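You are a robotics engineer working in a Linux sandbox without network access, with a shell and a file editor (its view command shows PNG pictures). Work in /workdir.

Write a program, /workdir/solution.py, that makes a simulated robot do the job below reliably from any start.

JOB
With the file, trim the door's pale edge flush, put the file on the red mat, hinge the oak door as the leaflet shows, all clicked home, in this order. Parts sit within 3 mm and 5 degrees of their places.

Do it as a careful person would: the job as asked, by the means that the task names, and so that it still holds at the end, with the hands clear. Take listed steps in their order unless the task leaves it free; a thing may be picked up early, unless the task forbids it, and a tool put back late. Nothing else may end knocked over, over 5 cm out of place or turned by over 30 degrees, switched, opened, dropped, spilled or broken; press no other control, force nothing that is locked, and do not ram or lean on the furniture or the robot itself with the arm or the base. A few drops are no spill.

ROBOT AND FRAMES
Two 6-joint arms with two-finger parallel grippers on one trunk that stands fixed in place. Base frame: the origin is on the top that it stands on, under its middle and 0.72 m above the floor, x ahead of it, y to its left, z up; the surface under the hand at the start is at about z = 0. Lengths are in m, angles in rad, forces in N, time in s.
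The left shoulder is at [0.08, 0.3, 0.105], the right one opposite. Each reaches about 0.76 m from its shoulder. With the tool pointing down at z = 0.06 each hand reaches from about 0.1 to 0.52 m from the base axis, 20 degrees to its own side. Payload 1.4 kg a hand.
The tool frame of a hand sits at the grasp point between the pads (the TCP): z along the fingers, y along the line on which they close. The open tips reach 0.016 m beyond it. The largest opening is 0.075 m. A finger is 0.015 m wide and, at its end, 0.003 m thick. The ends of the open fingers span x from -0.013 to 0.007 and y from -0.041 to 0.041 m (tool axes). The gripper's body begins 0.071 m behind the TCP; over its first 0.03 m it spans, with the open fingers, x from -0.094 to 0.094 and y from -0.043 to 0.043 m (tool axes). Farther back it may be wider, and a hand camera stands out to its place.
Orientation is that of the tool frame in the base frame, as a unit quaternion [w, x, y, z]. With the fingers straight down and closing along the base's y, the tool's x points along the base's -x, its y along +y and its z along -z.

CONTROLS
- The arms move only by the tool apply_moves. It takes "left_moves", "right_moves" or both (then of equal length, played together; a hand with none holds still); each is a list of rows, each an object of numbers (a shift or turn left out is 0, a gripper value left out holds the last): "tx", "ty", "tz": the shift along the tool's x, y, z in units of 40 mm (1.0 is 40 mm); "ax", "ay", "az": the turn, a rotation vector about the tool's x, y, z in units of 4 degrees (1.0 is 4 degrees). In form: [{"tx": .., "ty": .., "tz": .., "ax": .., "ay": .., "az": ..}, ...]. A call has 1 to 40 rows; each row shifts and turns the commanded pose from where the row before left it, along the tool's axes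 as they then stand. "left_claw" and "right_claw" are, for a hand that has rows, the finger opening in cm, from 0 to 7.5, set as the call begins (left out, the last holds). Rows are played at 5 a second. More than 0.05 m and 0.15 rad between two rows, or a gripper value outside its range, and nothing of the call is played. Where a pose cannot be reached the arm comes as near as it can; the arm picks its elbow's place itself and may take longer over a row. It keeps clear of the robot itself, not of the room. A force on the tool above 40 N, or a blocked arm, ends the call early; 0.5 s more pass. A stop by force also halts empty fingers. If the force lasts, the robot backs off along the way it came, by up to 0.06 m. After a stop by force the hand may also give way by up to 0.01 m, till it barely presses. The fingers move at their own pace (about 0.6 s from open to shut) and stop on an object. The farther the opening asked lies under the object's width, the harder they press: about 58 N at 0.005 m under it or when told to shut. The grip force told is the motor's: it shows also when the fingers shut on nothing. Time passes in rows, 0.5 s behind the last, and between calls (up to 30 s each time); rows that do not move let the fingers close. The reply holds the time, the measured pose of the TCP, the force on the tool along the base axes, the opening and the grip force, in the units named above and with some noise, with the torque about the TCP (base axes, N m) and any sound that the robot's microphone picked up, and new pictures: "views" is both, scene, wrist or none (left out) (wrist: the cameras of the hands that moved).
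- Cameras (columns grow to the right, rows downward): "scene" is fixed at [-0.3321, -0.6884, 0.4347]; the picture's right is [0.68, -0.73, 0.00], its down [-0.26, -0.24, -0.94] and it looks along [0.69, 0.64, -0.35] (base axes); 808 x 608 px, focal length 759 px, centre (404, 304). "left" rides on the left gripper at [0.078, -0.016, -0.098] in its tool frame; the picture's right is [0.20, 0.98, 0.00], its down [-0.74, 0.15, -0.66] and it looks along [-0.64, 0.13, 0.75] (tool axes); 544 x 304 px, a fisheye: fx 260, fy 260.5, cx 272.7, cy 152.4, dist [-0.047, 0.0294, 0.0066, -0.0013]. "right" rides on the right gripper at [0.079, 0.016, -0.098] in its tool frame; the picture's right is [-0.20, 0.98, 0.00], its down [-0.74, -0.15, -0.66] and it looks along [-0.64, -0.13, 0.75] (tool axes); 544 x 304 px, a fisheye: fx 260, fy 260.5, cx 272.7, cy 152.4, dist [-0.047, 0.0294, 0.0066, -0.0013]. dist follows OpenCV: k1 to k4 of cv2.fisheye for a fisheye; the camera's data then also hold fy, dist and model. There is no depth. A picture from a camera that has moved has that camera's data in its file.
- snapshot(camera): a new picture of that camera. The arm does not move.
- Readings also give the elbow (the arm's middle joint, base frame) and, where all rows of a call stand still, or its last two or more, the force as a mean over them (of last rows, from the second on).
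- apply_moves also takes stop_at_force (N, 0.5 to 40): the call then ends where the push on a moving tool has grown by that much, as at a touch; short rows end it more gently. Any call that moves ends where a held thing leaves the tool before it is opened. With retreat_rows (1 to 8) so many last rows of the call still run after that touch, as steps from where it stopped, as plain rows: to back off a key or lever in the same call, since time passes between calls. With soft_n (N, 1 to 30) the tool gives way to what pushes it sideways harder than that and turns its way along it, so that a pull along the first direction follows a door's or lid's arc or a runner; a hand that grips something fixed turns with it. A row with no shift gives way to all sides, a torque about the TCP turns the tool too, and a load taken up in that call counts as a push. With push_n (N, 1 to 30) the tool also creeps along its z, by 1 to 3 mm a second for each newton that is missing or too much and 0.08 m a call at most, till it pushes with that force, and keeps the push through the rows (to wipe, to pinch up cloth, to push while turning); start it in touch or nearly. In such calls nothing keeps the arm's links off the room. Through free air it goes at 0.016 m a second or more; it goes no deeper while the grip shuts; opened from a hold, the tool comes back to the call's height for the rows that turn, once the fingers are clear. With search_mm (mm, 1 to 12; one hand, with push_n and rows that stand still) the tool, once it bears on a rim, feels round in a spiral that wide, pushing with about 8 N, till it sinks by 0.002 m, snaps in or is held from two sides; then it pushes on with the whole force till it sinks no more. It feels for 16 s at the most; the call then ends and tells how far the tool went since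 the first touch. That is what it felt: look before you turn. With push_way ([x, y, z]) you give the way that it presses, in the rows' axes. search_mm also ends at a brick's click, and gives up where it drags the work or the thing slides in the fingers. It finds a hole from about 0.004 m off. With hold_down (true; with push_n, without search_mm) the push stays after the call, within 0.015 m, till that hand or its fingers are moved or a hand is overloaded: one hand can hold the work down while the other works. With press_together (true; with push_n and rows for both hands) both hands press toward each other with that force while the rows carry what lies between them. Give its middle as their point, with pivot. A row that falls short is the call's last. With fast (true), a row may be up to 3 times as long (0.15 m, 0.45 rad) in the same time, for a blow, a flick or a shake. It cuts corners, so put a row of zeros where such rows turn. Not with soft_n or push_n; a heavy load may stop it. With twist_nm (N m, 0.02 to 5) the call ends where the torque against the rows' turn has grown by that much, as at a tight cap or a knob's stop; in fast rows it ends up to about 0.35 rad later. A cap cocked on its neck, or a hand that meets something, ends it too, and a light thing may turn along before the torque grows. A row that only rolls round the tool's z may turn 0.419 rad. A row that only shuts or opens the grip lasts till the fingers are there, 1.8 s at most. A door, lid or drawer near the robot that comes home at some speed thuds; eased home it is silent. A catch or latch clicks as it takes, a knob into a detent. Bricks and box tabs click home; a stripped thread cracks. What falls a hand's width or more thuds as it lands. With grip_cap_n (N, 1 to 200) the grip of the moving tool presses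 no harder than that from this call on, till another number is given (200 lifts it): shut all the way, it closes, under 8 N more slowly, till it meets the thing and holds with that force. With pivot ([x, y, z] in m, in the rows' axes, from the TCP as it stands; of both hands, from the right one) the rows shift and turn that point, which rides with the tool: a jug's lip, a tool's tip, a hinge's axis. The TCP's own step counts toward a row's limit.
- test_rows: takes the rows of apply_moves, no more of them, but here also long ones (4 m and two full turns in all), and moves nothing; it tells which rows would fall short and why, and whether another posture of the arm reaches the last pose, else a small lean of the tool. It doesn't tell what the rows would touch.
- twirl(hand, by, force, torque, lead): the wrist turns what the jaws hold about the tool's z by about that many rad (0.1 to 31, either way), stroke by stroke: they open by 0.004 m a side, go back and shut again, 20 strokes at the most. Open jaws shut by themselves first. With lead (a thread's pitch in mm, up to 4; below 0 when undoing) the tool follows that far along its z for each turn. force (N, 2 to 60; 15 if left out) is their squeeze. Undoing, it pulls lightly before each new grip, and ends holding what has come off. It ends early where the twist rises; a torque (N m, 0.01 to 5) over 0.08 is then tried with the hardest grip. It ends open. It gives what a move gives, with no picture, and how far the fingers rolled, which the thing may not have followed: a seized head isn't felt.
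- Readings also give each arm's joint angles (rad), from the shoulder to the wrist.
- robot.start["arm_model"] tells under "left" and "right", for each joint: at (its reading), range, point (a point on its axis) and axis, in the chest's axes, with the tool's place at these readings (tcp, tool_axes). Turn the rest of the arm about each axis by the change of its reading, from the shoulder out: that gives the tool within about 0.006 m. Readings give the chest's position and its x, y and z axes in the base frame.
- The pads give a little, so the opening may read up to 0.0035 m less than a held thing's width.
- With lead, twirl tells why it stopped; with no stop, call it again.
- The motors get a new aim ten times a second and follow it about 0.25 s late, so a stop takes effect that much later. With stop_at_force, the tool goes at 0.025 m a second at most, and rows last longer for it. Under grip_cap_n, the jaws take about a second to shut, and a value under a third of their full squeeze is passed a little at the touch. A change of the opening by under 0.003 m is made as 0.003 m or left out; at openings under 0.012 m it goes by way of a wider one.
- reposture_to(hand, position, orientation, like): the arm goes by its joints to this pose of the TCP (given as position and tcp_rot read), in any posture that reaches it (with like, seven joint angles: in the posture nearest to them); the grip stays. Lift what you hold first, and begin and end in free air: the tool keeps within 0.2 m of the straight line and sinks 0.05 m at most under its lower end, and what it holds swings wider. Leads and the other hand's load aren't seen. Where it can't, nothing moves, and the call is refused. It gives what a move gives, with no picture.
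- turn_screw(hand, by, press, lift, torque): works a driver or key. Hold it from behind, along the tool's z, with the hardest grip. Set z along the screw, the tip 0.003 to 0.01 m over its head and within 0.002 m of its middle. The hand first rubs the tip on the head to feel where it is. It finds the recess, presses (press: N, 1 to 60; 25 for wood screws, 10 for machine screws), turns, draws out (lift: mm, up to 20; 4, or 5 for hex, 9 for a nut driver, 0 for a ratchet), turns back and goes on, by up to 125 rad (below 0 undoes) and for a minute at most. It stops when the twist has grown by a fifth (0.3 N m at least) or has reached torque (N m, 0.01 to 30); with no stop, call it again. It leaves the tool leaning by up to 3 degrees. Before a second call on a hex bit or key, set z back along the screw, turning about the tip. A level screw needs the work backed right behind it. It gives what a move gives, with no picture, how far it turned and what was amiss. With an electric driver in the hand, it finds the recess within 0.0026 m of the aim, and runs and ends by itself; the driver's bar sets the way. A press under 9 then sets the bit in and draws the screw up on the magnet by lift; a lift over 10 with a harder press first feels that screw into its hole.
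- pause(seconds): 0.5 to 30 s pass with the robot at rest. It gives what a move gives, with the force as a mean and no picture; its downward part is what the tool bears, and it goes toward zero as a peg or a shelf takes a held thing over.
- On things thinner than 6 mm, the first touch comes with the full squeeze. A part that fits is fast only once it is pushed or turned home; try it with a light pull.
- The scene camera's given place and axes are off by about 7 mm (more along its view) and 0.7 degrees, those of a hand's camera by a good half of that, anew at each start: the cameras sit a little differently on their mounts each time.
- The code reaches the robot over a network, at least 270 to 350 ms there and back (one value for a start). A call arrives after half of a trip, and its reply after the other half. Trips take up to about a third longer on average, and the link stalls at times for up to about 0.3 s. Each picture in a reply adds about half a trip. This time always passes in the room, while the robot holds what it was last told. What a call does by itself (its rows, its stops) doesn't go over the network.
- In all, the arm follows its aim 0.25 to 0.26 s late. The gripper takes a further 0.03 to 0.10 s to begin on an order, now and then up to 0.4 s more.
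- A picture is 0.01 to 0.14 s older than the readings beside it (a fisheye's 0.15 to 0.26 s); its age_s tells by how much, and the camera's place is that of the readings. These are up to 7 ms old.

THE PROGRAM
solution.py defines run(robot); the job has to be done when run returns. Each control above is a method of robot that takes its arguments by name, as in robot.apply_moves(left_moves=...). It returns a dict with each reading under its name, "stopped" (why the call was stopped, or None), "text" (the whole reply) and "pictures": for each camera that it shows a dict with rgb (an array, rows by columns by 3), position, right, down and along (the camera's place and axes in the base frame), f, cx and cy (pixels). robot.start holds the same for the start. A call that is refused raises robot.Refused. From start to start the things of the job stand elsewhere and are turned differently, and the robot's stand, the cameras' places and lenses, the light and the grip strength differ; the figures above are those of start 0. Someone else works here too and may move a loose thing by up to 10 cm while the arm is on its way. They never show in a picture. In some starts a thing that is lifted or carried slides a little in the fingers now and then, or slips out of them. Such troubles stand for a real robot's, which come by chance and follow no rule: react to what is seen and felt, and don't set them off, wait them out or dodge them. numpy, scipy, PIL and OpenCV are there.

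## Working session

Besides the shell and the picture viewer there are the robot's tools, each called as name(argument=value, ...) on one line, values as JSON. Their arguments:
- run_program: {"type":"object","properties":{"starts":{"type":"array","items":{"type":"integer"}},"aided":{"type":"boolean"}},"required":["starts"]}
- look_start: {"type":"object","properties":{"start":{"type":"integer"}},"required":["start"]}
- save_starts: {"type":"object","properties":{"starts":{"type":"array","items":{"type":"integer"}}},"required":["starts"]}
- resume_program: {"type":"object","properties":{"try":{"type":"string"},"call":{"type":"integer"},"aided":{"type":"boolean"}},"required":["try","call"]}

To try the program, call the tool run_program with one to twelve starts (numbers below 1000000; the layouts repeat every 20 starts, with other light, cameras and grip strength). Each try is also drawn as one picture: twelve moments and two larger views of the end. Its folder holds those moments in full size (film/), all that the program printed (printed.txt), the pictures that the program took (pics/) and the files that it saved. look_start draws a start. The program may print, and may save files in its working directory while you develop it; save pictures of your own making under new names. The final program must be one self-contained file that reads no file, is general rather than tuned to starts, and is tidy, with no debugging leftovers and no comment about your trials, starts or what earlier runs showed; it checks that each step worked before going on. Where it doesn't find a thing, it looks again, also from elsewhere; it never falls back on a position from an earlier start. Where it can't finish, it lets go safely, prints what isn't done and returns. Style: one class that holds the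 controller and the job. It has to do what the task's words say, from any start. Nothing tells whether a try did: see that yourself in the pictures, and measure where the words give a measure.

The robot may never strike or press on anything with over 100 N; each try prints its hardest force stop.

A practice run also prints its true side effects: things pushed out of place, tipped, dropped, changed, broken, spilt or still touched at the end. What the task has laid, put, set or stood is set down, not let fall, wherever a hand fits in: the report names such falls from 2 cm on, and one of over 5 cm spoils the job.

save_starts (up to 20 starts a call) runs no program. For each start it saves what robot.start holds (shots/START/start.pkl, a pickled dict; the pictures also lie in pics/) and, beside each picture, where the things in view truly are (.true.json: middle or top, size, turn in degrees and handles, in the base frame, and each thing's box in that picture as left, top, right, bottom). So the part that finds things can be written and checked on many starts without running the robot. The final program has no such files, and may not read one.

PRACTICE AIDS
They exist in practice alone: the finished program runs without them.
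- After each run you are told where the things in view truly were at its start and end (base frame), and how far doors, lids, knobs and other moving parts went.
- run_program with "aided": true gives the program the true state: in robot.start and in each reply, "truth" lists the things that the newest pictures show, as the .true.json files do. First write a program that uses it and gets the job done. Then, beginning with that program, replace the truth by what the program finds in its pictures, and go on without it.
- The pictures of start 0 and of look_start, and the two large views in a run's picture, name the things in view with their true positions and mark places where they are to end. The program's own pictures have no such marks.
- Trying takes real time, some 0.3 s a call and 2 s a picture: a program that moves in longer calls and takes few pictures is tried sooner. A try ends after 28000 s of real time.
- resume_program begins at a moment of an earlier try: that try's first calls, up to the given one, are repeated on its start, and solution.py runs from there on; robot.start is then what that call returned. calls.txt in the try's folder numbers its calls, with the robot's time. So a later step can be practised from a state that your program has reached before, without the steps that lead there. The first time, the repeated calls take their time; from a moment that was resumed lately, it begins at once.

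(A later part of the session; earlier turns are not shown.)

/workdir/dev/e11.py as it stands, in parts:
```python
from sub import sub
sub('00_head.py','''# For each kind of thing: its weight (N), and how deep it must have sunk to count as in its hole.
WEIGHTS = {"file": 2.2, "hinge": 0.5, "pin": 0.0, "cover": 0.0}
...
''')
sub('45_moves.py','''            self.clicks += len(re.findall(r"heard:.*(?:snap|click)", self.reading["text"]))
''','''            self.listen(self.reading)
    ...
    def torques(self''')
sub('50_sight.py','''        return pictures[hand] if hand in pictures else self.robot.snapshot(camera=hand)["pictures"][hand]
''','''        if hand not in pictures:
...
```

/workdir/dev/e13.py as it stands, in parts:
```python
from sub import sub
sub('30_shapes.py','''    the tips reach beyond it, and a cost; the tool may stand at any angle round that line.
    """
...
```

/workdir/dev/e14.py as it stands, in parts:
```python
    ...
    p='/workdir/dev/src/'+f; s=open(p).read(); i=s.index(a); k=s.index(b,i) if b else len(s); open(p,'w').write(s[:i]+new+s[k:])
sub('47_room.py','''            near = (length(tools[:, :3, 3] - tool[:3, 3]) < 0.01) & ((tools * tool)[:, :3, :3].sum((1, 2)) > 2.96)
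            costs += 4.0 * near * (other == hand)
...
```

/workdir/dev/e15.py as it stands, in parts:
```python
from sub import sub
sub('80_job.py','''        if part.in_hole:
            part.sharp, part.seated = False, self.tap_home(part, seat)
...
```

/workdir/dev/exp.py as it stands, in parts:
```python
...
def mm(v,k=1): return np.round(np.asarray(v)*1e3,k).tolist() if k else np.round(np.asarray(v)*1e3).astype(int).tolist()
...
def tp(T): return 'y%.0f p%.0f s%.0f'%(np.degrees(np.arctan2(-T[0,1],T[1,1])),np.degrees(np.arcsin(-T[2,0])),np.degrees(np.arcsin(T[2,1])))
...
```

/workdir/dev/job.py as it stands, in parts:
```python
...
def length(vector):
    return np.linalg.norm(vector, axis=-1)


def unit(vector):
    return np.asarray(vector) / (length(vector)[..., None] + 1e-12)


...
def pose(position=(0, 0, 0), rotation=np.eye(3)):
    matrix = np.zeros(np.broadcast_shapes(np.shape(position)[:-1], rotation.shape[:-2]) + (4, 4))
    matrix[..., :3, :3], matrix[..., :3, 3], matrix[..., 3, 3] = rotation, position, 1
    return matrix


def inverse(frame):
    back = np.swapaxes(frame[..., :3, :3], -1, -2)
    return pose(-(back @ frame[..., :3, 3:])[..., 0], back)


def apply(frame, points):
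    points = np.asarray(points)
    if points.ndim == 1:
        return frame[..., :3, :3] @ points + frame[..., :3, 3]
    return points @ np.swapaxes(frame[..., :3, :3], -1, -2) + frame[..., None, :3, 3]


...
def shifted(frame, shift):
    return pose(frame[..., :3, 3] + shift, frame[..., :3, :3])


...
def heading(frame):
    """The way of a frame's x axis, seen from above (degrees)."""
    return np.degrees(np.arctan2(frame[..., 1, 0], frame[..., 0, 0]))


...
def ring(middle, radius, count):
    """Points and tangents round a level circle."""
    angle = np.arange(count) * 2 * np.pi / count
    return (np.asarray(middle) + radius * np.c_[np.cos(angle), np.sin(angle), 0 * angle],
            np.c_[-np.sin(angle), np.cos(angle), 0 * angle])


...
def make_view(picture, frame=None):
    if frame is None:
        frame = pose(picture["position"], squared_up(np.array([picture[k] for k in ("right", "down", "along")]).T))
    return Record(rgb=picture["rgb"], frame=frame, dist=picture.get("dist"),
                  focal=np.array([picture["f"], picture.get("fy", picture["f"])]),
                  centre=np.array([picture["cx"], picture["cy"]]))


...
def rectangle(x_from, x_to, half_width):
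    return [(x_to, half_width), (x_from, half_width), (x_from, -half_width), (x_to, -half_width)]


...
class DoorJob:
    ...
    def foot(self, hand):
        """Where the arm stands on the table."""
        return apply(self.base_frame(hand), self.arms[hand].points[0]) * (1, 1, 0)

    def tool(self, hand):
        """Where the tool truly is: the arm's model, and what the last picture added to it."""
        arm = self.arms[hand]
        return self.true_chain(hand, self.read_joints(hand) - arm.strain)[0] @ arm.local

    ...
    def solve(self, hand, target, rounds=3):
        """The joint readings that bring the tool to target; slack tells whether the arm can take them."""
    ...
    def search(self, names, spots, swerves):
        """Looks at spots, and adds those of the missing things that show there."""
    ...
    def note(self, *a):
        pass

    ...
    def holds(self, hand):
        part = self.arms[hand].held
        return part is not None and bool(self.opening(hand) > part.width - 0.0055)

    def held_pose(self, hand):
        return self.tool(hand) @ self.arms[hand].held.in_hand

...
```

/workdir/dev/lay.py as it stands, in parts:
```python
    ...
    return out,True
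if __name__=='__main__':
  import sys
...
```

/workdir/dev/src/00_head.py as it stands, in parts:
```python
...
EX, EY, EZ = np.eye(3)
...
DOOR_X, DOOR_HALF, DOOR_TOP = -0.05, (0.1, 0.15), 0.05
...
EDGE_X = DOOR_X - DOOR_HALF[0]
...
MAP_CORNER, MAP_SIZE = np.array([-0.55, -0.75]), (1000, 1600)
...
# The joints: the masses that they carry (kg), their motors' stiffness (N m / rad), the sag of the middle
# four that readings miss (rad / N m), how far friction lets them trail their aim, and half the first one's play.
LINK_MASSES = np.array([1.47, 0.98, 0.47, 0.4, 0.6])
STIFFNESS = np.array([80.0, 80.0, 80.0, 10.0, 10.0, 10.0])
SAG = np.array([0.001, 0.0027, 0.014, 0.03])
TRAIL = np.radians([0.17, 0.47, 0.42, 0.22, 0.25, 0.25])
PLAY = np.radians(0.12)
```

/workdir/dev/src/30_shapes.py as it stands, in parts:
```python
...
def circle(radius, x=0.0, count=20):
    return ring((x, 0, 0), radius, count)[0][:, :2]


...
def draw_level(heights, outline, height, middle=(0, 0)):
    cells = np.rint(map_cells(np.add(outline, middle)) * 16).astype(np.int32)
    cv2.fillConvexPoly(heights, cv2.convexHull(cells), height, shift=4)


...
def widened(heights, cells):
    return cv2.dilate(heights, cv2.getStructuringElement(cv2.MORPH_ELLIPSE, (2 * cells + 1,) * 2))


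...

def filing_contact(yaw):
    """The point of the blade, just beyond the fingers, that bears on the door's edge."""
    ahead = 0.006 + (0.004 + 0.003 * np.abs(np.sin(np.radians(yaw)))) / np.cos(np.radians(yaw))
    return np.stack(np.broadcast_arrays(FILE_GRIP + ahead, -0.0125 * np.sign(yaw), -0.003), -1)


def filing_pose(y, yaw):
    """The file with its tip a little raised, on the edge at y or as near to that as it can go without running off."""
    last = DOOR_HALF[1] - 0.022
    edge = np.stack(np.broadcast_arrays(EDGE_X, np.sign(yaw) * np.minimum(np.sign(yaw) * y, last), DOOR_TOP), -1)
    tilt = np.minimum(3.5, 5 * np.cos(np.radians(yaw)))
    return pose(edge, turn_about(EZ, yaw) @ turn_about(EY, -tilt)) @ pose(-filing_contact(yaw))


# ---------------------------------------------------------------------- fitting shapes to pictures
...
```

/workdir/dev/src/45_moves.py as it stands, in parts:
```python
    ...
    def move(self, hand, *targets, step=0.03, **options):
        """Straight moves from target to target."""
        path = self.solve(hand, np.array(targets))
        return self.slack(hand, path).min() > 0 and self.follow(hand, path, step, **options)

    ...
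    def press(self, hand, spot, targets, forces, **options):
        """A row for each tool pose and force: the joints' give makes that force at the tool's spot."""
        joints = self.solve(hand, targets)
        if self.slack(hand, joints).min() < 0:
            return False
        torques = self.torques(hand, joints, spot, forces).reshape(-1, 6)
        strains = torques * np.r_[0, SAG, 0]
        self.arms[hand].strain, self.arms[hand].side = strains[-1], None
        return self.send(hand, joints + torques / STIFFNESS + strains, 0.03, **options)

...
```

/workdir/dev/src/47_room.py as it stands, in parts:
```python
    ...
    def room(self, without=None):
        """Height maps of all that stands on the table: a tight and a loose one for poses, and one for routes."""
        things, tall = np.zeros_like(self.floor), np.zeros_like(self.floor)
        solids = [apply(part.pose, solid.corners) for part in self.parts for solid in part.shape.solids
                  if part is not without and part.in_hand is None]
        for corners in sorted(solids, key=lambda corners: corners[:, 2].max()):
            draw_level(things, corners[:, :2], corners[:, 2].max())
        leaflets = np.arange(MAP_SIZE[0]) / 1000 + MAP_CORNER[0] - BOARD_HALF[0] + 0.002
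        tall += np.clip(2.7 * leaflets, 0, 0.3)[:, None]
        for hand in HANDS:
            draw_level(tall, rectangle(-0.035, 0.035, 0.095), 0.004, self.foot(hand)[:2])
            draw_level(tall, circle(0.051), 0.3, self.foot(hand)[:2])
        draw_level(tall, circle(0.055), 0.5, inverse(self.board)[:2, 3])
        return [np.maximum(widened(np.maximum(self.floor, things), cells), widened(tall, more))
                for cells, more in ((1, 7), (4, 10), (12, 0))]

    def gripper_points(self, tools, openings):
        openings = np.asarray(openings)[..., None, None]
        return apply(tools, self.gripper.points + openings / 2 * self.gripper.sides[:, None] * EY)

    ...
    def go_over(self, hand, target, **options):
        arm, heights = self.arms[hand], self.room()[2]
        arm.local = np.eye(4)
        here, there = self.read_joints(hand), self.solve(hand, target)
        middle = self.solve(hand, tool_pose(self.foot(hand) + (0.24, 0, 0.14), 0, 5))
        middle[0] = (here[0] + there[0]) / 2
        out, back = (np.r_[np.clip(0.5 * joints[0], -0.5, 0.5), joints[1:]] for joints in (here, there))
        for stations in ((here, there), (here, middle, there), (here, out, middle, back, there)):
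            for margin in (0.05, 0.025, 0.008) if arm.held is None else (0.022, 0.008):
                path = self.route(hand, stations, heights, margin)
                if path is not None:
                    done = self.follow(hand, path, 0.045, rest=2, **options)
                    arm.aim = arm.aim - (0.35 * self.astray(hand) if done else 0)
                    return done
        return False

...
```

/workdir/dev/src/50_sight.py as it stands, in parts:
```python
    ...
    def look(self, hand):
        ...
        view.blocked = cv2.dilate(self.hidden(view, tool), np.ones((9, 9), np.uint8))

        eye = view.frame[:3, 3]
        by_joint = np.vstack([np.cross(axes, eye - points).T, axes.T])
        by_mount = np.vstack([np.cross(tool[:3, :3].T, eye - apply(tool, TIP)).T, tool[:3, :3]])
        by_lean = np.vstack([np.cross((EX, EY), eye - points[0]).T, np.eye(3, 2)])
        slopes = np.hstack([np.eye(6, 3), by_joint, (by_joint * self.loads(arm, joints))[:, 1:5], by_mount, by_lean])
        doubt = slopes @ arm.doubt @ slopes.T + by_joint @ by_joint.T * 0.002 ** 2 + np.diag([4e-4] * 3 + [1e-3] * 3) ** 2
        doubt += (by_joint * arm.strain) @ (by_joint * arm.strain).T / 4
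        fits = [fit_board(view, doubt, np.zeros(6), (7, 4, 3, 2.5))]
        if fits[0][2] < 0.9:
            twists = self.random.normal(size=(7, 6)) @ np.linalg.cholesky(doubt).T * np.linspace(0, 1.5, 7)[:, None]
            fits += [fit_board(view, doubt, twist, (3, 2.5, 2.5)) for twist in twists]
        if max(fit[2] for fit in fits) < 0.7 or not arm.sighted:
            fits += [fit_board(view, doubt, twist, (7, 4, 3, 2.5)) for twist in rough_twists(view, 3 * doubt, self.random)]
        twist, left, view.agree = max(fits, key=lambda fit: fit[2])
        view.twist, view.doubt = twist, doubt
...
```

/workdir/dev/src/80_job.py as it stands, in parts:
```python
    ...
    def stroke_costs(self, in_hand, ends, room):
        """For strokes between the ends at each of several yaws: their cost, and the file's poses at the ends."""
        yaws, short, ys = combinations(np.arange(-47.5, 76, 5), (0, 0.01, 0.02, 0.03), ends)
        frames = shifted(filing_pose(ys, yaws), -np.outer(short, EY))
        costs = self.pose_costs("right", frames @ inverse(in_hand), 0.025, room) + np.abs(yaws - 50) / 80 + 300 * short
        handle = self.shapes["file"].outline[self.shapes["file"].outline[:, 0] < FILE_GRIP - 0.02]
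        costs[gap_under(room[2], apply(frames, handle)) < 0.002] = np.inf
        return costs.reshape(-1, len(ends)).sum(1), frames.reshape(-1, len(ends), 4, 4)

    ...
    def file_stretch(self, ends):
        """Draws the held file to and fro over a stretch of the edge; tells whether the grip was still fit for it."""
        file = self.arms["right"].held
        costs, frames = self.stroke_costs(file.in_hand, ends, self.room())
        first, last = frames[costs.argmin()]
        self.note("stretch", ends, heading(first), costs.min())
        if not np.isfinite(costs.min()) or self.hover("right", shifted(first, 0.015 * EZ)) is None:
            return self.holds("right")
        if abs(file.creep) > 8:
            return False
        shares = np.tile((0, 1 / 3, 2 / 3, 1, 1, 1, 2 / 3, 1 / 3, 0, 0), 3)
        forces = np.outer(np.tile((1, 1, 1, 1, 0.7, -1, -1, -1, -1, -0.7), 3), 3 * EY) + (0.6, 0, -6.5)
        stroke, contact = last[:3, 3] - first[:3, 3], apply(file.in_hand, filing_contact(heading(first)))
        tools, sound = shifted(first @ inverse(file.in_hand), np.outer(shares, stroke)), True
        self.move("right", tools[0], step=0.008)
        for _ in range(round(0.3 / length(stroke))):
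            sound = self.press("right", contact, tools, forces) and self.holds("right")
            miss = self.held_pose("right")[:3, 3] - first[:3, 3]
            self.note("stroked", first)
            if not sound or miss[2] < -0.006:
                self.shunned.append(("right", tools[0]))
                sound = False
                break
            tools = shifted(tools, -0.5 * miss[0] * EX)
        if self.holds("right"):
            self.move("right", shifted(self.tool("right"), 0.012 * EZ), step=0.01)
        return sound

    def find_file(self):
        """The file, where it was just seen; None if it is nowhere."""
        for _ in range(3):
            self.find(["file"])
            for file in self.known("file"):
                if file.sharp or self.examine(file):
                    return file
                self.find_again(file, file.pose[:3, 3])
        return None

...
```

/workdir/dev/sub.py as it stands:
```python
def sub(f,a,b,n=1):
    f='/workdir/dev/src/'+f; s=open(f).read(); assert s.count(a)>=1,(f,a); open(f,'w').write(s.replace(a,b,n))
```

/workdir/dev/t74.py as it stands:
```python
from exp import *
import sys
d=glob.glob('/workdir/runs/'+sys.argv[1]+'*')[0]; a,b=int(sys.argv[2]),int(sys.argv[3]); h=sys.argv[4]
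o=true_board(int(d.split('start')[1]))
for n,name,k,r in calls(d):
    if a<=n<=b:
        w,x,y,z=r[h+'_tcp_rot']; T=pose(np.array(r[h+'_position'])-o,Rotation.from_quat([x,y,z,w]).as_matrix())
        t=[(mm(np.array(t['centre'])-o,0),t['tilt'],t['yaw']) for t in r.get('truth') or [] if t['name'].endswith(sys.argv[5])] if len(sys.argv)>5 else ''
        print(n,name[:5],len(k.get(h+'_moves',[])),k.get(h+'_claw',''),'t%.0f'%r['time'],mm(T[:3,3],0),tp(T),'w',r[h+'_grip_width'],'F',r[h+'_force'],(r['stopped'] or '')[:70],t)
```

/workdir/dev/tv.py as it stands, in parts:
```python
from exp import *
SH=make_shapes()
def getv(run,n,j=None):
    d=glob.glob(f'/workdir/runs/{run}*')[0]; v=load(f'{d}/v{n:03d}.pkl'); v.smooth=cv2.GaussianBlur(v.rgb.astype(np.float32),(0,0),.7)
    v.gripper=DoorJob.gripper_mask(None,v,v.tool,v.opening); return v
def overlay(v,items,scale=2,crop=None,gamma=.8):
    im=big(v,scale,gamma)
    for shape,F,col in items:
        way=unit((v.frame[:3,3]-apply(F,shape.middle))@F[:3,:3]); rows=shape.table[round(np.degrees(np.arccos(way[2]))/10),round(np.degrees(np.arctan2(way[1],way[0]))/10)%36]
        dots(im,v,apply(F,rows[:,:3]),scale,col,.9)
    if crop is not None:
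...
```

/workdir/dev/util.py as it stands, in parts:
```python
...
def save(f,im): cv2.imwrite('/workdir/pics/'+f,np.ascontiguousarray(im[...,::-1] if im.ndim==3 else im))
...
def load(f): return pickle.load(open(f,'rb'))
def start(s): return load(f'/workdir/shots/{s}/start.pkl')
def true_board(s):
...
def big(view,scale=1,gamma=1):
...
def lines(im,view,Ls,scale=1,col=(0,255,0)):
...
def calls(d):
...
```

View /workdir/pics/a.png

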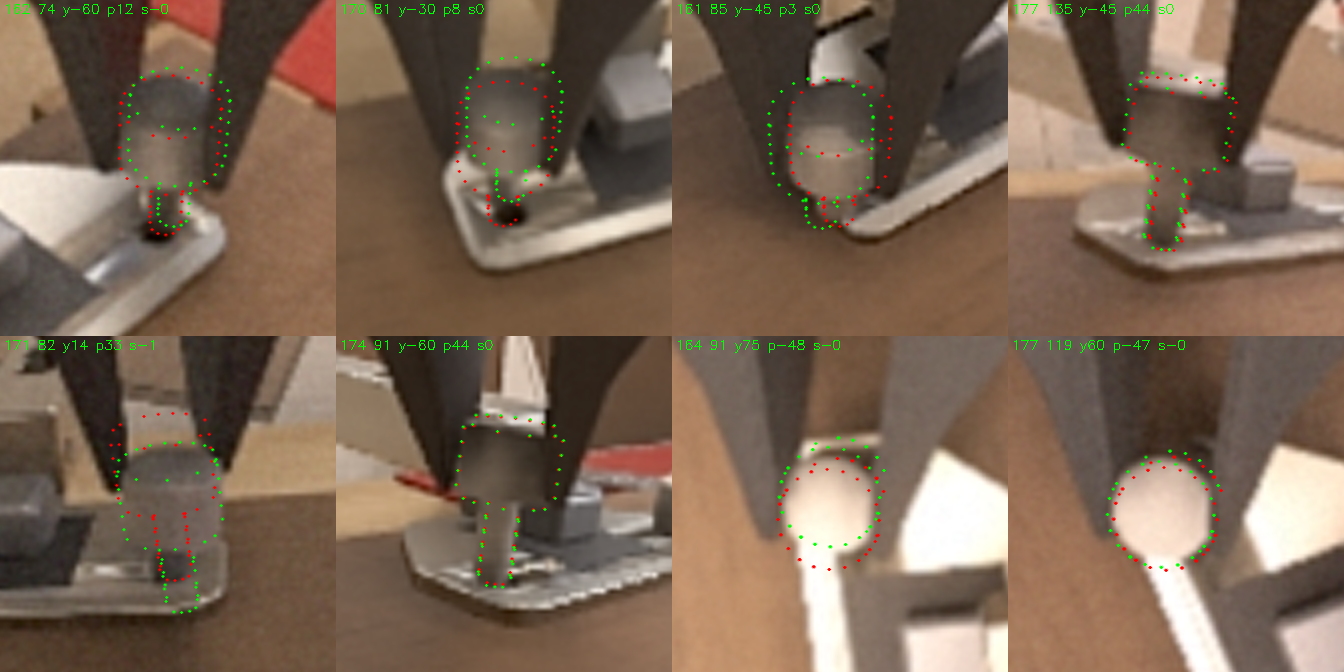

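```bash
cd /workdir/dev; cat > t84.py <<'E'
from exp import *
import re
# for every pin pick: pin truth before closing, after closing, after lift; tool by readings
for d in sorted(glob.glob('/workdir/runs/031_*')):
    tr=open(d+'/trace.txt').read().split('\n'); C={c[0]:c for c in calls(d)}; o=true_board(int(d.split('start')[1]))
    plan=None
    for i,l in enumerate(tr):
        if ' PLAN ' in l: plan=l
        if 'shut miss' in l and plan and 'PLAN pin' in plan and 'final' in plan:
            n=int(l.split()[0]); h='left' if ' left ' in plan else 'right'
            nxt=[x for x in tr[i:i+6] if 'shake' in x]
            if not nxt: continue
            def T(n):
                r=C[n][3]; w,x,y,z=r[h+'_tcp_rot']; return pose(np.array(r[h+'_position'])-o,Rotation.from_quat([x,y,z,w]).as_matrix())
            p0=np.array(eval(re.search(r'pin (\[.*?\])',plan)[1]))/1e3
            def P(n):
                L=[np.array(t['centre'])-o for t in C[n][3]['truth'] if t['name'].endswith('pin')]
                return min(L,key=lambda c:length((c-p0)[:2]))
            y=unit(T(n)[:3,1]*(1,1,0)); B=np.array([np.cross(y,EZ),y,EZ])
            tip=lambda n:apply(T(n),PINCH)
            e=np.array(eval(re.search(r'err (\[.*?\])',nxt[0])[1])); v=load(d+'/v%03d.pkl'%int(re.search(r' v(\d+)',nxt[0])[1])); y=unit(v.tool[:3,1]*(1,1,0)); B2=np.array([np.cross(y,EZ),y,EZ])
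            print(d[-3:],n,re.search(r't\d+',plan)[0],tp(T(n)),'F',np.round(B@C[n-1][3][h+'_force']),'close: pin',mm(B@(P(n)-P(n-1))),'tool',mm(B@(tip(n)-tip(n-1))),'lift rel',mm(B@(P(n+1)-P(n)-tip(n+1)+tip(n))),'miss',np.round(B@eval(re.search(r'miss (\[.*?\])',l)[1])[:3],1),'err',np.round(B2@e,1))
E
OMP_NUM_THREADS=1 python t84.py | sed 's/  */ /g'
```

```text
161 161 t0 y-17 p21 s-1 F [-2. -0. -0.] close: pin [0.0, 0.0, 0.0] tool [0.1, -0.1, 0.1] lift rel [-0.1, -0.9, -0.0] miss [-0.3 -0.4 -0.4] err [-1.3 -1.2 -0.2]
161 176 t0 y-2 p17 s-0 F [-1. -1. -0.] close: pin [0.0, 0.0, 0.0] tool [0.1, 0.1, -0.2] lift rel [-0.3, -1.0, -0.4] miss [-0.3 -0.3 -0.2] err [ 0.3 -1.5 -1.2]
161 191 t0 y11 p1 s-0 F [-1. 1. 1.] close: pin [0.0, 0.0, 0.0] tool [0.3, 0.3, -0.2] lift rel [0.0, 0.1, -0.2] miss [-0. 0.3 -0.8] err [-1. -1.3 -0.6]
161 222 t0 y-9 p5 s-0 F [0. 0. 1.] close: pin [-0.2, 1.0, 0.0] tool [-0.2, -0.4, -1.1] lift rel [-0.3, -0.3, 0.2] miss [ 0.3 0.4 -1.4] err [ 2.5 -1.9 -2.5]
162 186 t0 y81 p12 s1 F [ 1. -0. 1.] close: pin [0.0, 0.0, 0.0] tool [-0.1, 0.2, -0.1] lift rel [0.2, 1.0, 0.0] miss [ 0.4 -0.4 -1. ] err [-1.5 0.8 -0.4]
164 140 t0 y-12 p21 s1 F [-0. 0. -0.] close: pin [0.0, 0.0, 0.0] tool [-0.1, 0.3, -0.3] lift rel [-0.5, -0.1, -1.0] miss [ 0.2 -0.3 0.1] err [-1.3 -0.5 0.2]
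164 154 t0 y105 p14 s0 F [-0. -0. -0.] close: pin [0.0, 0.0, 0.0] tool [-0.0, -0.2, -0.8] lift rel [1.0, 0.8, 0.2] miss [ 0.6 -0.2 -1.2] err [-1. 0.3 -0.8]
164 202 t90 y121 p-45 s-1 F [ 0. -1. -2.] close: pin [0.0, 0.0, 0.0] tool [-0.0, -0.5, 0.3] lift rel [0.9, 0.0, -0.7] miss [-0.1 -0.8 0.1] err [-1.4 -0.5 0.3]
164 252 t90 y12 p43 s1 F [-1. 0. -0.] close: pin [0.2, 1.0, 1.0] tool [-0.1, -0.0, -0.0] lift rel [-0.2, 1.6, -0.0] miss [ 0.4 -0.1 0.2] err [-1.9 -0.9 -0.7]
164 286 t90 y10 p43 s1 F [-1. 1. 1.] close: pin [0.8, -1.2, 2.0] tool [-0.1, -2.0, -0.6] lift rel [-0.7, 0.4, -0.2] miss [ 0.3 -1.7 -0.6] err [-1.7 -1.2 2.1]
167 363 t0 y24 p11 s1 F [ 1. -0. 1.] close: pin [-0.4, -0.9, 0.0] tool [-0.2, 0.1, -0.0] lift rel [-0.0, 0.5, 0.3] miss [ 1.6 -0.6 -0.1] err [-1.5 -0.8 -1.1]
167 377 t0 y11 p2 s1 F [-1. -1. 2.] close: pin [0.0, 0.0, 0.0] tool [0.1, 0.0, -0.0] lift rel [-0.3, -0.1, -0.3] miss [ 0. -0.4 0.5] err [-0.8 0.1 -0.7]
167 393 t0 y2 p-2 s1 F [ 1. -0. 2.] close: pin [-0.0, -1.0, 0.0] tool [-0.2, -0.2, 0.0] lift rel [-0.2, 1.5, -0.4] miss [-0. -0.3 0.3] err [ 0. -1.2 -1.9]
167 409 t0 y4 p-2 s1 F [ 1. -0. 3.] close: pin [0.1, 1.0, 0.0] tool [-0.1, 0.2, 0.0] lift rel [1.0, 0.2, -0.1] miss [ 0.9 -0.2 0.7] err [-0.5 -0.5 -2. ]
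169 279 t0 y-1 p24 s-1 F [-1. 1. 1.] close: pin [1.0, 0.0, 1.0] tool [0.7, 0.1, 0.9] lift rel [-0.8, -0.2, -0.6] miss [ 0.2 -0.2 0.6] err [-1.8 -0.7 -1.4]
169 295 t0 y-17 p16 s-1 F [ 1. -0. 0.] close: pin [0.0, 0.0, 0.0] tool [-0.2, -0.2, 0.0] lift rel [-0.4, -0.2, 0.2] miss [-0.1 -0.7 0. ] err [-0.5 -1. -1.8]
169 313 t0 y-88 p7 s4 F [0. 1. 0.] close: pin [0.0, 0.0, 1.0] tool [-0.0, 0.6, 1.5] lift rel [0.9, 0.8, -1.0] miss [0.2 0.7 1. ] err [-1. -0.8 -0.4]
169 327 t0 y3 p-6 s-2 F [-0. 0. 3.] close: pin [0.1, 1.0, 1.0] tool [0.0, 0.2, -0.4] lift rel [-0.2, -0.1, -0.8] miss [-0.6 0.6 -0.1] err [-0.1 -0.3 -1.7]
170 196 t0 y1 p14 s-2 F [-0. -2. 0.] close: pin [-0.0, -1.0, 0.0] tool [0.3, 0.4, 0.5] lift rel [-0.5, 0.9, -0.2] miss [0.1 0.7 0.1] err [ 0.6 1.8 -1. ]
170 228 t0 y44 p6 s-2 F [0. 1. 5.] close: pin [2.1, 0.7, 0.0] tool [2.5, -0.3, -0.5] lift rel [0.1, -1.3, 0.5] miss [2.3 0.1 0.4] err [-4.5 0.3 -0.4]
170 244 t0 y10 p-2 s-2 F [ 0. 1. -1.] close: pin [-0.2, -1.0, 0.0] tool [-0.1, 0.2, -0.3] lift rel [0.0, 0.5, 0.1] miss [-0.2 -0.4 -0.2] err [-1.5 0.4 -0.6]
171 191 t0 y40 p30 s1 F [ 2. 1. -0.] close: pin [0.1, -1.4, 2.0] tool [0.1, -0.1, -0.3] lift rel [-0.2, 0.3, 0.4] miss [ 1.4 -1.6 1.1] err [ 4.4 -0.2 2.7]
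171 238 t12 y31 p14 s2 F [ 0. 0. -0.] close: pin [-0.5, -0.9, 0.0] tool [0.4, 1.2, 0.1] lift rel [0.8, 1.3, 0.1] miss [2.4 0.1 1.6] err [ 0.1 -0.1 -0.9]
171 254 t0 y-12 p27 s1 F [-0. 1. 1.] close: pin [0.2, -1.0, 0.0] tool [-0.0, -0.4, -0.1] lift rel [-0.1, -0.5, -0.5] miss [ 0.2 -0.5 0.1] err [ 1. 0.9 -0.9]
171 270 t0 y-17 p12 s1 F [-1. 0. 2.] close: pin [0.0, 0.0, 0.0] tool [-0.1, -0.4, -0.1] lift rel [-0.3, 1.0, 0.3] miss [ 1.3 -0. -1. ] err [ 1.1 1.2 -1.6]
171 301 t90 y-137 p-48 s-0 F [ 7. -6. 18.] close: pin [-0.7, 0.7, 0.0] tool [-0.1, 0.3, -2.4] lift rel [-0.3, -0.5, -1.1] miss [-0.5 1. 3. ] err [-1.1 1.1 -0.2]
174 201 t0 y59 p23 s4 F [-3. 0. -0.] close: pin [0.5, -0.9, 1.0] tool [0.0, 1.2, 0.5] lift rel [-0.7, 1.8, 0.0] miss [1.5 0.1 3.1] err [ 0.1 -0.1 -0.5]
174 217 t80 y104 p-35 s-1 F [ 0. -0. 2.] close: pin [0.2, 1.0, 3.0] tool [-0.9, 0.1, 0.3] lift rel [-0.0, -0.1, -1.8] miss [-0.9 0. -0.3] err [ 3.4 0.5 -0.7]
174 268 t90 y60 p-46 s-2 F [0. 0. 1.] close: pin [-1.5, 2.6, 1.0] tool [-0.6, 1.1, -0.1] lift rel [-1.1, -0.1, 0.4] miss [-0.5 1.5 0.3] err [ 1.8 -0.1 0.3]
174 345 t90 y-76 p-49 s3 F [-0. -0. 2.] close: pin [0.0, 0.0, 0.0] tool [0.1, -0.2, 0.1] lift rel [-0.0, 0.0, -0.6] miss [-0. 1.6 2.2] err [ 1.1 0.4 -1.1]
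174 387 t13 y-27 p24 s-0 F [1. 1. 0.] close: pin [0.0, 0.0, 0.0] tool [0.4, 0.4, -0.7] lift rel [0.4, -1.5, -1.0] miss [-0.1 -0. -1.3] err [0.4 0.5 0.4]
174 418 t90 y89 p-44 s-0 F [0. 0. 0.] close: pin [0.0, -1.0, 2.0] tool [0.4, -0.5, 0.2] lift rel [0.3, -0.1, -0.2] miss [-0.3 -0.9 0.8] err [ 1.4 0.4 -0.1]
176 185 t0 y9 p20 s-4 F [-0. -1. -0.] close: pin [-0.2, -1.0, 0.0] tool [-0.8, 0.7, -0.0] lift rel [0.2, 1.5, 0.5] miss [-1.1 -0.5 0. ] err [-1.1 -0.1 -1. ]
176 210 t0 y-17 p13 s-3 F [ 1. -0. 1.] close: pin [0.0, 0.0, 0.0] tool [-0.1, 0.6, -0.0] lift rel [-0.1, 0.2, -0.1] miss [ 0.1 0.7 -0.5] err [-0.5 -0.1 -1.4]
176 226 t0 y6 p6 s-3 F [-1. -0. 16.] close: pin [-0.6, -5.0, 0.0] tool [-0.3, -4.1, 0.0] lift rel [-0.6, 1.3, -0.7] miss [-1.2 -4.1 2.4] err [ 0.1 -0.6 0.2]
176 257 t90 y124 p-48 s-0 F [ 1. -1. 0.] close: pin [-0.3, 1.4, 0.0] tool [0.2, 0.8, -0.1] lift rel [0.9, 0.3, -0.1] miss [-0.1 0.2 0.9] err [-0. -0.7 -0.5]
177 214 t0 y57 p32 s1 F [ 0. -0. 1.] close: pin [0.5, -0.8, 0.0] tool [0.0, -0.5, -0.2] lift rel [-1.1, 0.7, -0.6] miss [1.2 0.9 1.5] err [ 0.4 0.2 -0.5]
177 229 t0 y-7 p30 s1 F [ 0. 1. -0.] close: pin [0.1, -1.0, 0.0] tool [-0.0, 0.1, -0.1] lift rel [0.0, -0.1, -0.1] miss [ 0.1 -0.7 -0.3] err [ 0.2 0.1 -1.4]
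177 247 t0 y-16 p14 s2 F [ 0. -0. 0.] close: pin [0.0, 0.0, 0.0] tool [-0.1, -0.0, -0.0] lift rel [0.2, -0.3, 0.3] miss [-0.8 0.4 0. ] err [ 0.8 -0.1 -1.6]
177 281 t90 y-90 p44 s1 F [1. 1. 1.] close: pin [-1.0, 2.0, 0.0] tool [0.7, -0.3, 0.0] lift rel [1.2, 0.2, -0.4] miss [1. 1.2 0.3] err [-1.2 -0.2 -3.6]
177 325 t90 y59 p-45 s-1 F [-1. 1. 2.] close: pin [0.9, 0.5, 2.0] tool [-0.3, 0.1, 0.0] lift rel [0.5, -0.4, -1.1] miss [-0. 0.2 0.6] err [ 2.9 -0.3 -0.9]
```

```bash
cd /workdir/dev; export OMP_NUM_THREADS=1
python t74.py 031_start161 71 80 right file | cut -c1-150;  python t74.py 031_start161 72 77 right door | cut -d'[' -f4- | head -3; grep -v -e "in hand" -e examine -e hover ../runs/031_start169/trace.txt | sed -n '1,/checkpoint hinge/p' | cut -c1-110
```

```text
71 apply 6  t357 [-43, -330, 59] y30 p18 s2 w 0.0226 F [-0.6, 0.4, -2.6]  [([0, -304, 50], 1, 31.0)]
72 apply 24  t362 [-174, -110, 78] y41 p22 s2 w 0.0226 F [1.3, -0.2, 1.1]  [([-134, -73, 70], 2, 42.0)]
73 apply 2  t364 [-173, -109, 70] y41 p25 s3 w 0.0226 F [-0.3, -2.1, 7.5]  [([-134, -72, 60], 2, 43.0)]
74 apply 35  t372 [-164, -88, 68] y37 p29 s6 w 0.0226 F [2.6, 8.2, 0.3]  [([-123, -49, 64], 5, 37.0)]
75 apply 36  t380 [-172, -90, 66] y37 p28 s5 w 0.0226 F [1.1, 7.7, -0.6]  [([-131, -52, 63], 5, 37.0)]
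76 apply 36  t388 [-175, -91, 66] y37 p28 s6 w 0.0226 F [1.3, 9.1, 2.3]  [([-134, -53, 63], 6, 37.0)]
77 apply 36  t396 [-180, -93, 62] y37 p26 s6 w 0.0226 F [1.2, 7.1, -1.6]  [([-140, -55, 60], 6, 37.0)]
78 apply 36  t404 [-176, -91, 63] y37 p27 s6 w 0.0226 F [0.5, 8.0, -1.9]  [([-135, -53, 61], 7, 37.0)]
79 apply 8  t407 [-177, -86, 78] y37 p28 s8 w 0.0226 F [0.8, -0.3, -2.0]  [([-134, -52, 77], 10, 37.0)]
80 apply 8  t410 [-175, -65, 78] y51 p24 s3 w 0.0226 F [-0.3, 1.8, 1.2]  [([-141, -22, 71], 2, 52.0)]
([-49, 1, 41], 0, -90.0)]
([-49, 1, 41], 0, -90.0)]
([-49, 1, 41], 0, -90.0)]
checkpoint trim call 36 real 279 wait 171 cpu 39
46  shut miss [2.0, -0.8, 0.9, -0.3, -0.1, -0.1] w 0.0224
47    stretch [-0.15 -0.1 ] 17.5 2.176
50 !! stopped in row 5 (right hand): the force on the tool passed its limit at 40 N (the readings are from aft
50    stroked [7.2, 40.2, 6.0, -0.1, -1.8, 0.8]
66  shut miss [1.7, -0.4, 0.7, -0.1, -0.2, -0.0] w 0.0224
67    stretch [-0.15 -0.1 ] -2.5 3.12
71    stroked [-0.5, -7.7, 1.1, -1.9, -0.0, -0.1]
75    stroked [1.1, -7.3, 1.1, -2.3, -0.0, 0.1]
79    stretch [-0.1  -0.04] 37.5 1.957
82 !! stopped in row 5 (right hand): the force on the tool passed its limit at 40 N (the readings are from aft
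82    stroked [3.2, 47.9, 3.9, 2.3, -0.3, 0.4]
98  shut miss [0.9, -0.6, 0.3, -0.1, -0.1, -0.0] w 0.0224
99    stretch [-0.1  -0.04] 17.5 1.811
105    stroked [-1.9, -11.9, 1.1, -2.5, -0.1, -0.0]
107    stretch [-0.06  0.01] 52.5 0.742
115    stretch [-0.01  0.06] 52.5 0.749
124    stretch [0.04 0.1 ] 62.5 2.325
130    stroked [-9.9, -10.5, -11.3, -2.5, 2.0, 0.8]
146  shut miss [0.9, -0.5, 0.7, -0.0, -0.2, 0.1] w 0.0224
147    stretch [0.04 0.1 ] 72.5 4.569
151    stroked [-11.4, -13.6, -15.3, -4.2, 2.1, 0.9]
167  shut miss [2.0, 0.4, -0.0, -0.1, -0.4, -0.0] w 0.0224
168    stretch [0.04 0.1 ] -27.5 6.01
171    stroked [0.0, -10.8, 2.0, -2.6, -0.4, 0.2]
172    stroked [-0.5, -10.7, 1.8, -2.7, -0.2, 0.1]
173    stroked [-0.1, -9.5, 1.9, -2.7, -0.5, 0.1]
174    stroked [-1.6, -10.9, 1.5, -2.6, -0.5, 0.2]
175    stroked [-0.9, -8.5, 1.8, -2.5, -0.3, 0.4]
176    stretch [0.1  0.15] 57.5 2.764
187 ridges [0, 0, 0, 1, 3, 3, 5, 4, 6, 5, 5, 2, 2, 1, 1, 0, 1, 1, 1, 0, 0, 0, 0, 0, 2, 1, 31, 35, 32]
196  shut miss [2.7, -1.0, 0.9, -0.1, -0.2, -0.0] w 0.0224
197    stretch [0.1  0.15] 72.5 1.798
202    stroked [-14.2, -8.0, -13.1, -2.9, 1.9, 1.4]
218  shut miss [3.0, -0.2, 0.8, 0.1, -0.9, -0.0] w 0.0224
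219    stretch [0.1  0.15] 2.5 2.976
242 ridges [0, 0, 0, 1, 3, 4, 6, 5, 6, 6, 4, 3, 2, 1, 1, 1, 1, 1, 1, 0, 0, 0, 0, 0, 1, 1, 3, 3, 2]
checkpoint hinge call 245 real 2027 wait 1896 cpu 63
```

```bash
cd /workdir/dev; export OMP_NUM_THREADS=1; cat > t85.py <<'E'
from exp import *
s=start(1); v=make_view(s['pictures']['scene']); im=big(v,2,.7)
for z in (0.0,0.03,0.06):
    P=np.array([(0.06+x,-0.3+y,z) for x,y in rectangle(-0.035,0.035,0.095)]); lines(im,v,[np.vstack([P,P[:1]])],2)
for z in (0.0,0.06,0.12):
    lines(im,v,[ring((0.06,-0.3,z),.051,30)[0],ring((0,0,z),.055,30)[0]],2,(255,255,0))
save('a.png',im[560:1150,250:1250])
E
python t85.py
```

```text
(no output)
```

View /workdir/pics/a.png

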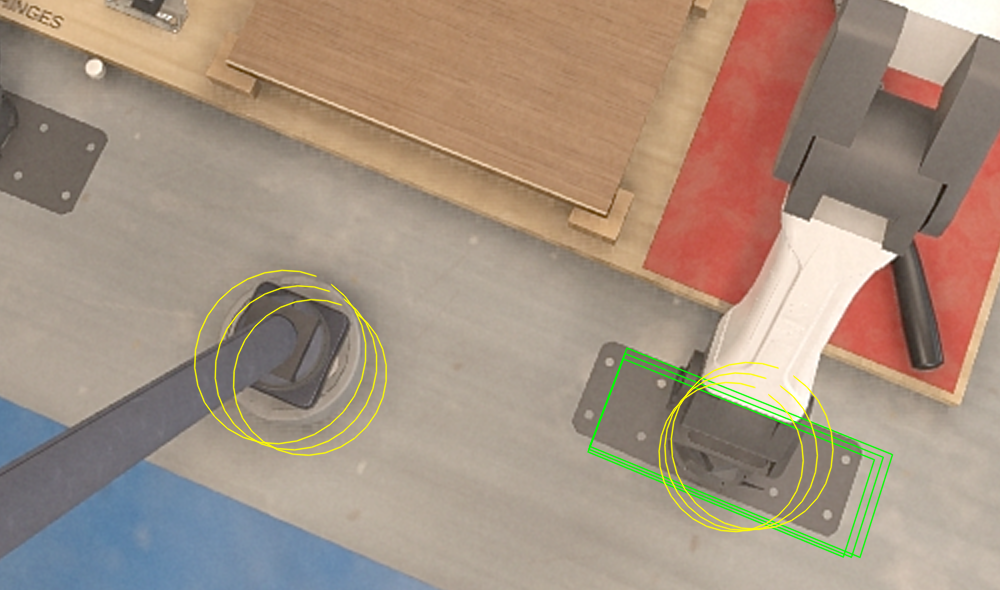

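```bash
cd /workdir/dev; export OMP_NUM_THREADS=1; cp -r src src_031
cat > e20.py <<'E'
from sub import sub
def between(f,a,b,new):
    f='/workdir/dev/src/'+f; s=open(f).read(); i=s.index(a); k=s.index(b,i); open(f,'w').write(s[:i]+new+s[k:])
if __name__=='__main__':
  sub('00_head.py','''four that readings miss (rad / N m), how far friction lets them trail their aim, and half the first one's play.''',
  '''four that readings miss, under the arm's weight and under a push (rad / N m), how far friction lets them
# trail their aim, and half the first one's play.''')
  sub('00_head.py','''SAG = np.array([0.001, 0.0027, 0.014, 0.03])
''','''SAG = np.array([0.001, 0.0027, 0.014, 0.03])
GIVE = np.array([0.0007, 0.0002, 0.006, 0.0135])
''')
  sub('45_moves.py','strains = torques * np.r_[0, SAG, 0]','strains = torques * np.r_[0, GIVE, 0]')
  sub('50_sight.py','(by_joint * arm.strain).T / 4','(by_joint * arm.strain).T / 2')
  between('47_room.py','        draw_level(tall, circle(0.055)','    def gripper_points','''        draw_level(tall, circle(0.055), 0.5, inverse(self.board)[:2, 3])
        maps = [np.maximum(widened(np.maximum(self.floor, things), cells), widened(tall, more))
                for cells, more in ((1, 7), (4, 10), (12, 0))]
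        return maps[:2] + [np.maximum(maps[2], feet)]

''')
  sub('47_room.py','things, tall = np.zeros_like(self.floor), np.zeros_like(self.floor)','things, tall, feet = np.zeros((3,) + MAP_SIZE, np.float32)')
  sub('47_room.py','''            draw_level(tall, circle(0.051), 0.3, self.foot(hand)[:2])
''','''            draw_level(tall, circle(0.051), 0.3, self.foot(hand)[:2])
            draw_level(feet, rectangle(-0.045, 0.045, 0.113), 0.075, self.foot(hand)[:2])
''')
  sub('47_room.py','''        for stations in ((here, there), (here, middle, there), (here, out, middle, back, there)):
''','''        wide = self.solve(hand, shifted(np.array([self.tool(hand), target]), (0.07, 0, 0.035)))
        for stations in ((here, there), (here, *wide, there), (here, middle, there), (here, wide[0], middle, there),
                         (here, middle, wide[1], there), (here, out, middle, back, there)):
''')
  sub('30_shapes.py','''def filing_contact(yaw):
    """The point of the blade, just beyond the fingers, that bears on the door's edge."""
    ahead = 0.006 + (0.004 + 0.003 * np.abs(np.sin(np.radians(yaw)))) / np.cos(np.radians(yaw))''','''def filing_contact(yaw):
    """The point of the blade, just beyond the fingers, that bears on the door's edge."""
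    ahead = 0.006 + 0.0045 / np.cos(np.radians(yaw))''')
  sub('30_shapes.py','''    """The file with its tip a little raised, on the edge at y or as near to that as it can go without running off."""
    last = DOOR_HALF[1] - 0.022
    edge = np.stack(np.broadcast_arrays(EDGE_X, np.sign(yaw) * np.minimum(np.sign(yaw) * y, last), DOOR_TOP), -1)
''','''    """The file with its tip a little raised, on the edge at y or as near to that as it can go without running off.

    At the door's corner it keeps farther back, so that the fingers do not catch on that.
    """
    y = np.sign(yaw) * np.minimum(np.sign(yaw) * y, DOOR_HALF[1] - 0.022)
    edge = np.stack(np.broadcast_arrays(EDGE_X - 0.003 * (np.sign(yaw) * y < -0.12), y, DOOR_TOP), -1)
''')
  sub('80_job.py','np.arange(-47.5, 76, 5), (0, 0.01, 0.02, 0.03), ends)','np.arange(-27.5, 76, 5), (0, 0.01, 0.02, 0.03), ends)')
  sub('80_job.py',''' + np.abs(yaws - 50) / 80 + 300 * short
''',''' + 300 * short
        costs += np.abs(yaws - 45) / 80 + (np.clip(yaws - 52, 0, None) / 15) ** 2
''')
  between('80_job.py','        shares = np.tile(','    def find_file','''        shares, pulls = np.array([(0, 1 / 3, 2 / 3, 1, 1, 1, 2 / 3, 1 / 3, 0, 0), (1, 1, 1, 1, 0.7, -1, -1, -1, -1, -0.7)])
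        contact, stroke = apply(file.in_hand, filing_contact(heading(first))), last[:3, 3] - first[:3, 3]
        start, pull, sound = first @ inverse(file.in_hand), 2.6, True
        self.move("right", start, step=0.008)
        for trips in [1, 1, 1] + [3] * round(0.24 / length(stroke)):
            tools = shifted(start, np.outer(np.tile(shares, trips), stroke))
            forces = np.outer(np.tile(pulls, trips), pull * EY) + (0.6, 0, -6.5)
            sound = self.press("right", contact, tools, forces) and self.holds("right")
            miss = self.held_pose("right")[:3, 3] - first[:3, 3]
            self.note("stroked", first, pull)
            if not sound or abs(miss[2]) > 0.007:
                self.shunned.append(("right", start))
                sound = False
                break
            start, pull = shifted(start, -0.6 * miss[0] * EX), np.clip(pull + 100 * miss[1], 1.5, 4)
        if self.holds("right"):
            self.move("right", shifted(self.tool("right"), 0.012 * EZ), step=0.01)
        return sound

''')
E
python e20.py; sh build.sh; cat t31.py; sed -n '/pin = \[prism/,/cover = \[prism/p' src/30_shapes.py
```

```text
from tv import *
import time
j=Exp(Record(start=start(6),Refused=Exception),resume='/workdir/runs/023_start26/ck_trim.pkl')
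f=j.shapes['file']
bounds = np.linspace(-DOOR_HALF[1], DOOR_HALF[1], 7)
st = [(first - 0.005, last + 0.005) for first, last in zip(bounds, bounds[1:])]
rest=j.file_place
for bx,by in ((.319,.08),(.369,.13),(.319,-.02),(.369,-.07),(.319,.13),(.319,-.07)):
    j.board=pose((bx,by,0)); j.parts=[]; j.arms['right'].errors[:2]=0
    p=Record(shape=f,pose=rest,sharp=True,seated=False,in_hand=None); j.parts=[p]; room=j.room(p)
    t=time.time(); g=j.filing_grip(p,st); t=time.time()-t
    if g is None: print(bx,by,None); continue
    G=f.grips.frames[g]; out=[]
    for e in st:
        c,F=j.stroke_costs(inverse(G),e,room); out.append('%d(%.1f,%d)'%(heading(F[c.argmin(),0]),c.min(),c.argmin()%4))
    print(bx,by,g,tp(rest@G),out,'%.1f s'%t)
    pin = [prism(circle(0.0065), 0, 0.0095, 1), prism(circle(0.0022, count=12), -0.0117, 0, 1)]
    pin_grips = [(EY, 0.013, (0, 0, 0.0055), reach, cost)
                 for reach, cost in (((0.0035, 0), 0), ((0.0016, 0), 0.4), ((0.0012, 0.002), 3.2))]
    pin_grips += [(closing, 0.022, (0, 0, -0.001), (0.004, 0), ROUGH) for closing in (EZ, -EZ)]
    pin_grips += [(turn_about(EX, askew) @ EY, 0.015, (0, 0, 0.005), (0.0016, 0), 3.5 + abs(askew) / 25)
                  for askew in (-50.0, -32.0, -16.0, 16.0, 32.0, 50.0)]
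    cover = [prism(rectangle(-0.0182, 0.0182, 0.0079), 0, 0.0073, -1),
```

```bash
cd /workdir/dev; export OMP_NUM_THREADS=1; python t31.py; python - <<'E'
import json,glob
for s in range(20):
    T=json.load(open(f'/workdir/shots/{s}/pics/000_scene.true.json'))['things']
    print(s,[(t['name'].split()[-1][0],t['tilt']) for t in T if t['name'].split()[-1] in('pin','cover','hinge') and 3<t['tilt'] and abs(t['tilt']-91)>1 and t['tilt']<178],end='; ')
E
```

```text
0.319 0.08 41 y30 p15 s0 ['42(1.7,0)', '52(2.8,0)', '62(3.9,0)', '-12(3.4,0)', '27(1.7,0)', '52(3.9,0)'] 0.3 s
0.369 0.13 38 y30 p26 s0 ['47(1.7,0)', '47(2.2,0)', '47(2.2,0)', '47(2.2,0)', '47(2.3,0)', '57(3.1,0)'] 0.2 s
0.319 -0.02 40 y30 p19 s0 ['2(2.2,0)', '22(1.5,0)', '42(2.5,0)', '57(2.9,0)', '62(4.1,0)', '62(4.1,0)'] 0.3 s
0.369 -0.07 40 y30 p19 s0 ['-17(2.7,0)', '2(2.0,0)', '22(1.4,0)', '22(1.4,0)', '22(1.5,0)', '22(1.5,0)'] 0.3 s
0.319 0.13 39 y30 p23 s0 ['57(2.1,0)', '62(4.3,0)', '62(4.3,0)', '62(4.3,0)', '57(10.5,1)', '57(23.0,3)'] 0.3 s
0.319 -0.07 39 y30 p23 s0 ['-27(inf,0)', '2(2.5,0)', '17(2.9,0)', '42(2.4,0)', '57(2.8,0)', '62(4.3,0)'] 0.3 s
0 []; 1 []; 2 []; 3 []; 4 []; 5 [('h', 19)]; 6 []; 7 []; 8 []; 9 []; 10 [('h', 23), ('c', 31), ('c', 29)]; 11 []; 12 [('h', 18)]; 13 [('p', 4)]; 14 []; 15 []; 16 [('p', 4)]; 17 [('c', 41), ('c', 41)]; 18 []; 19 [('c', 41)]; 
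```

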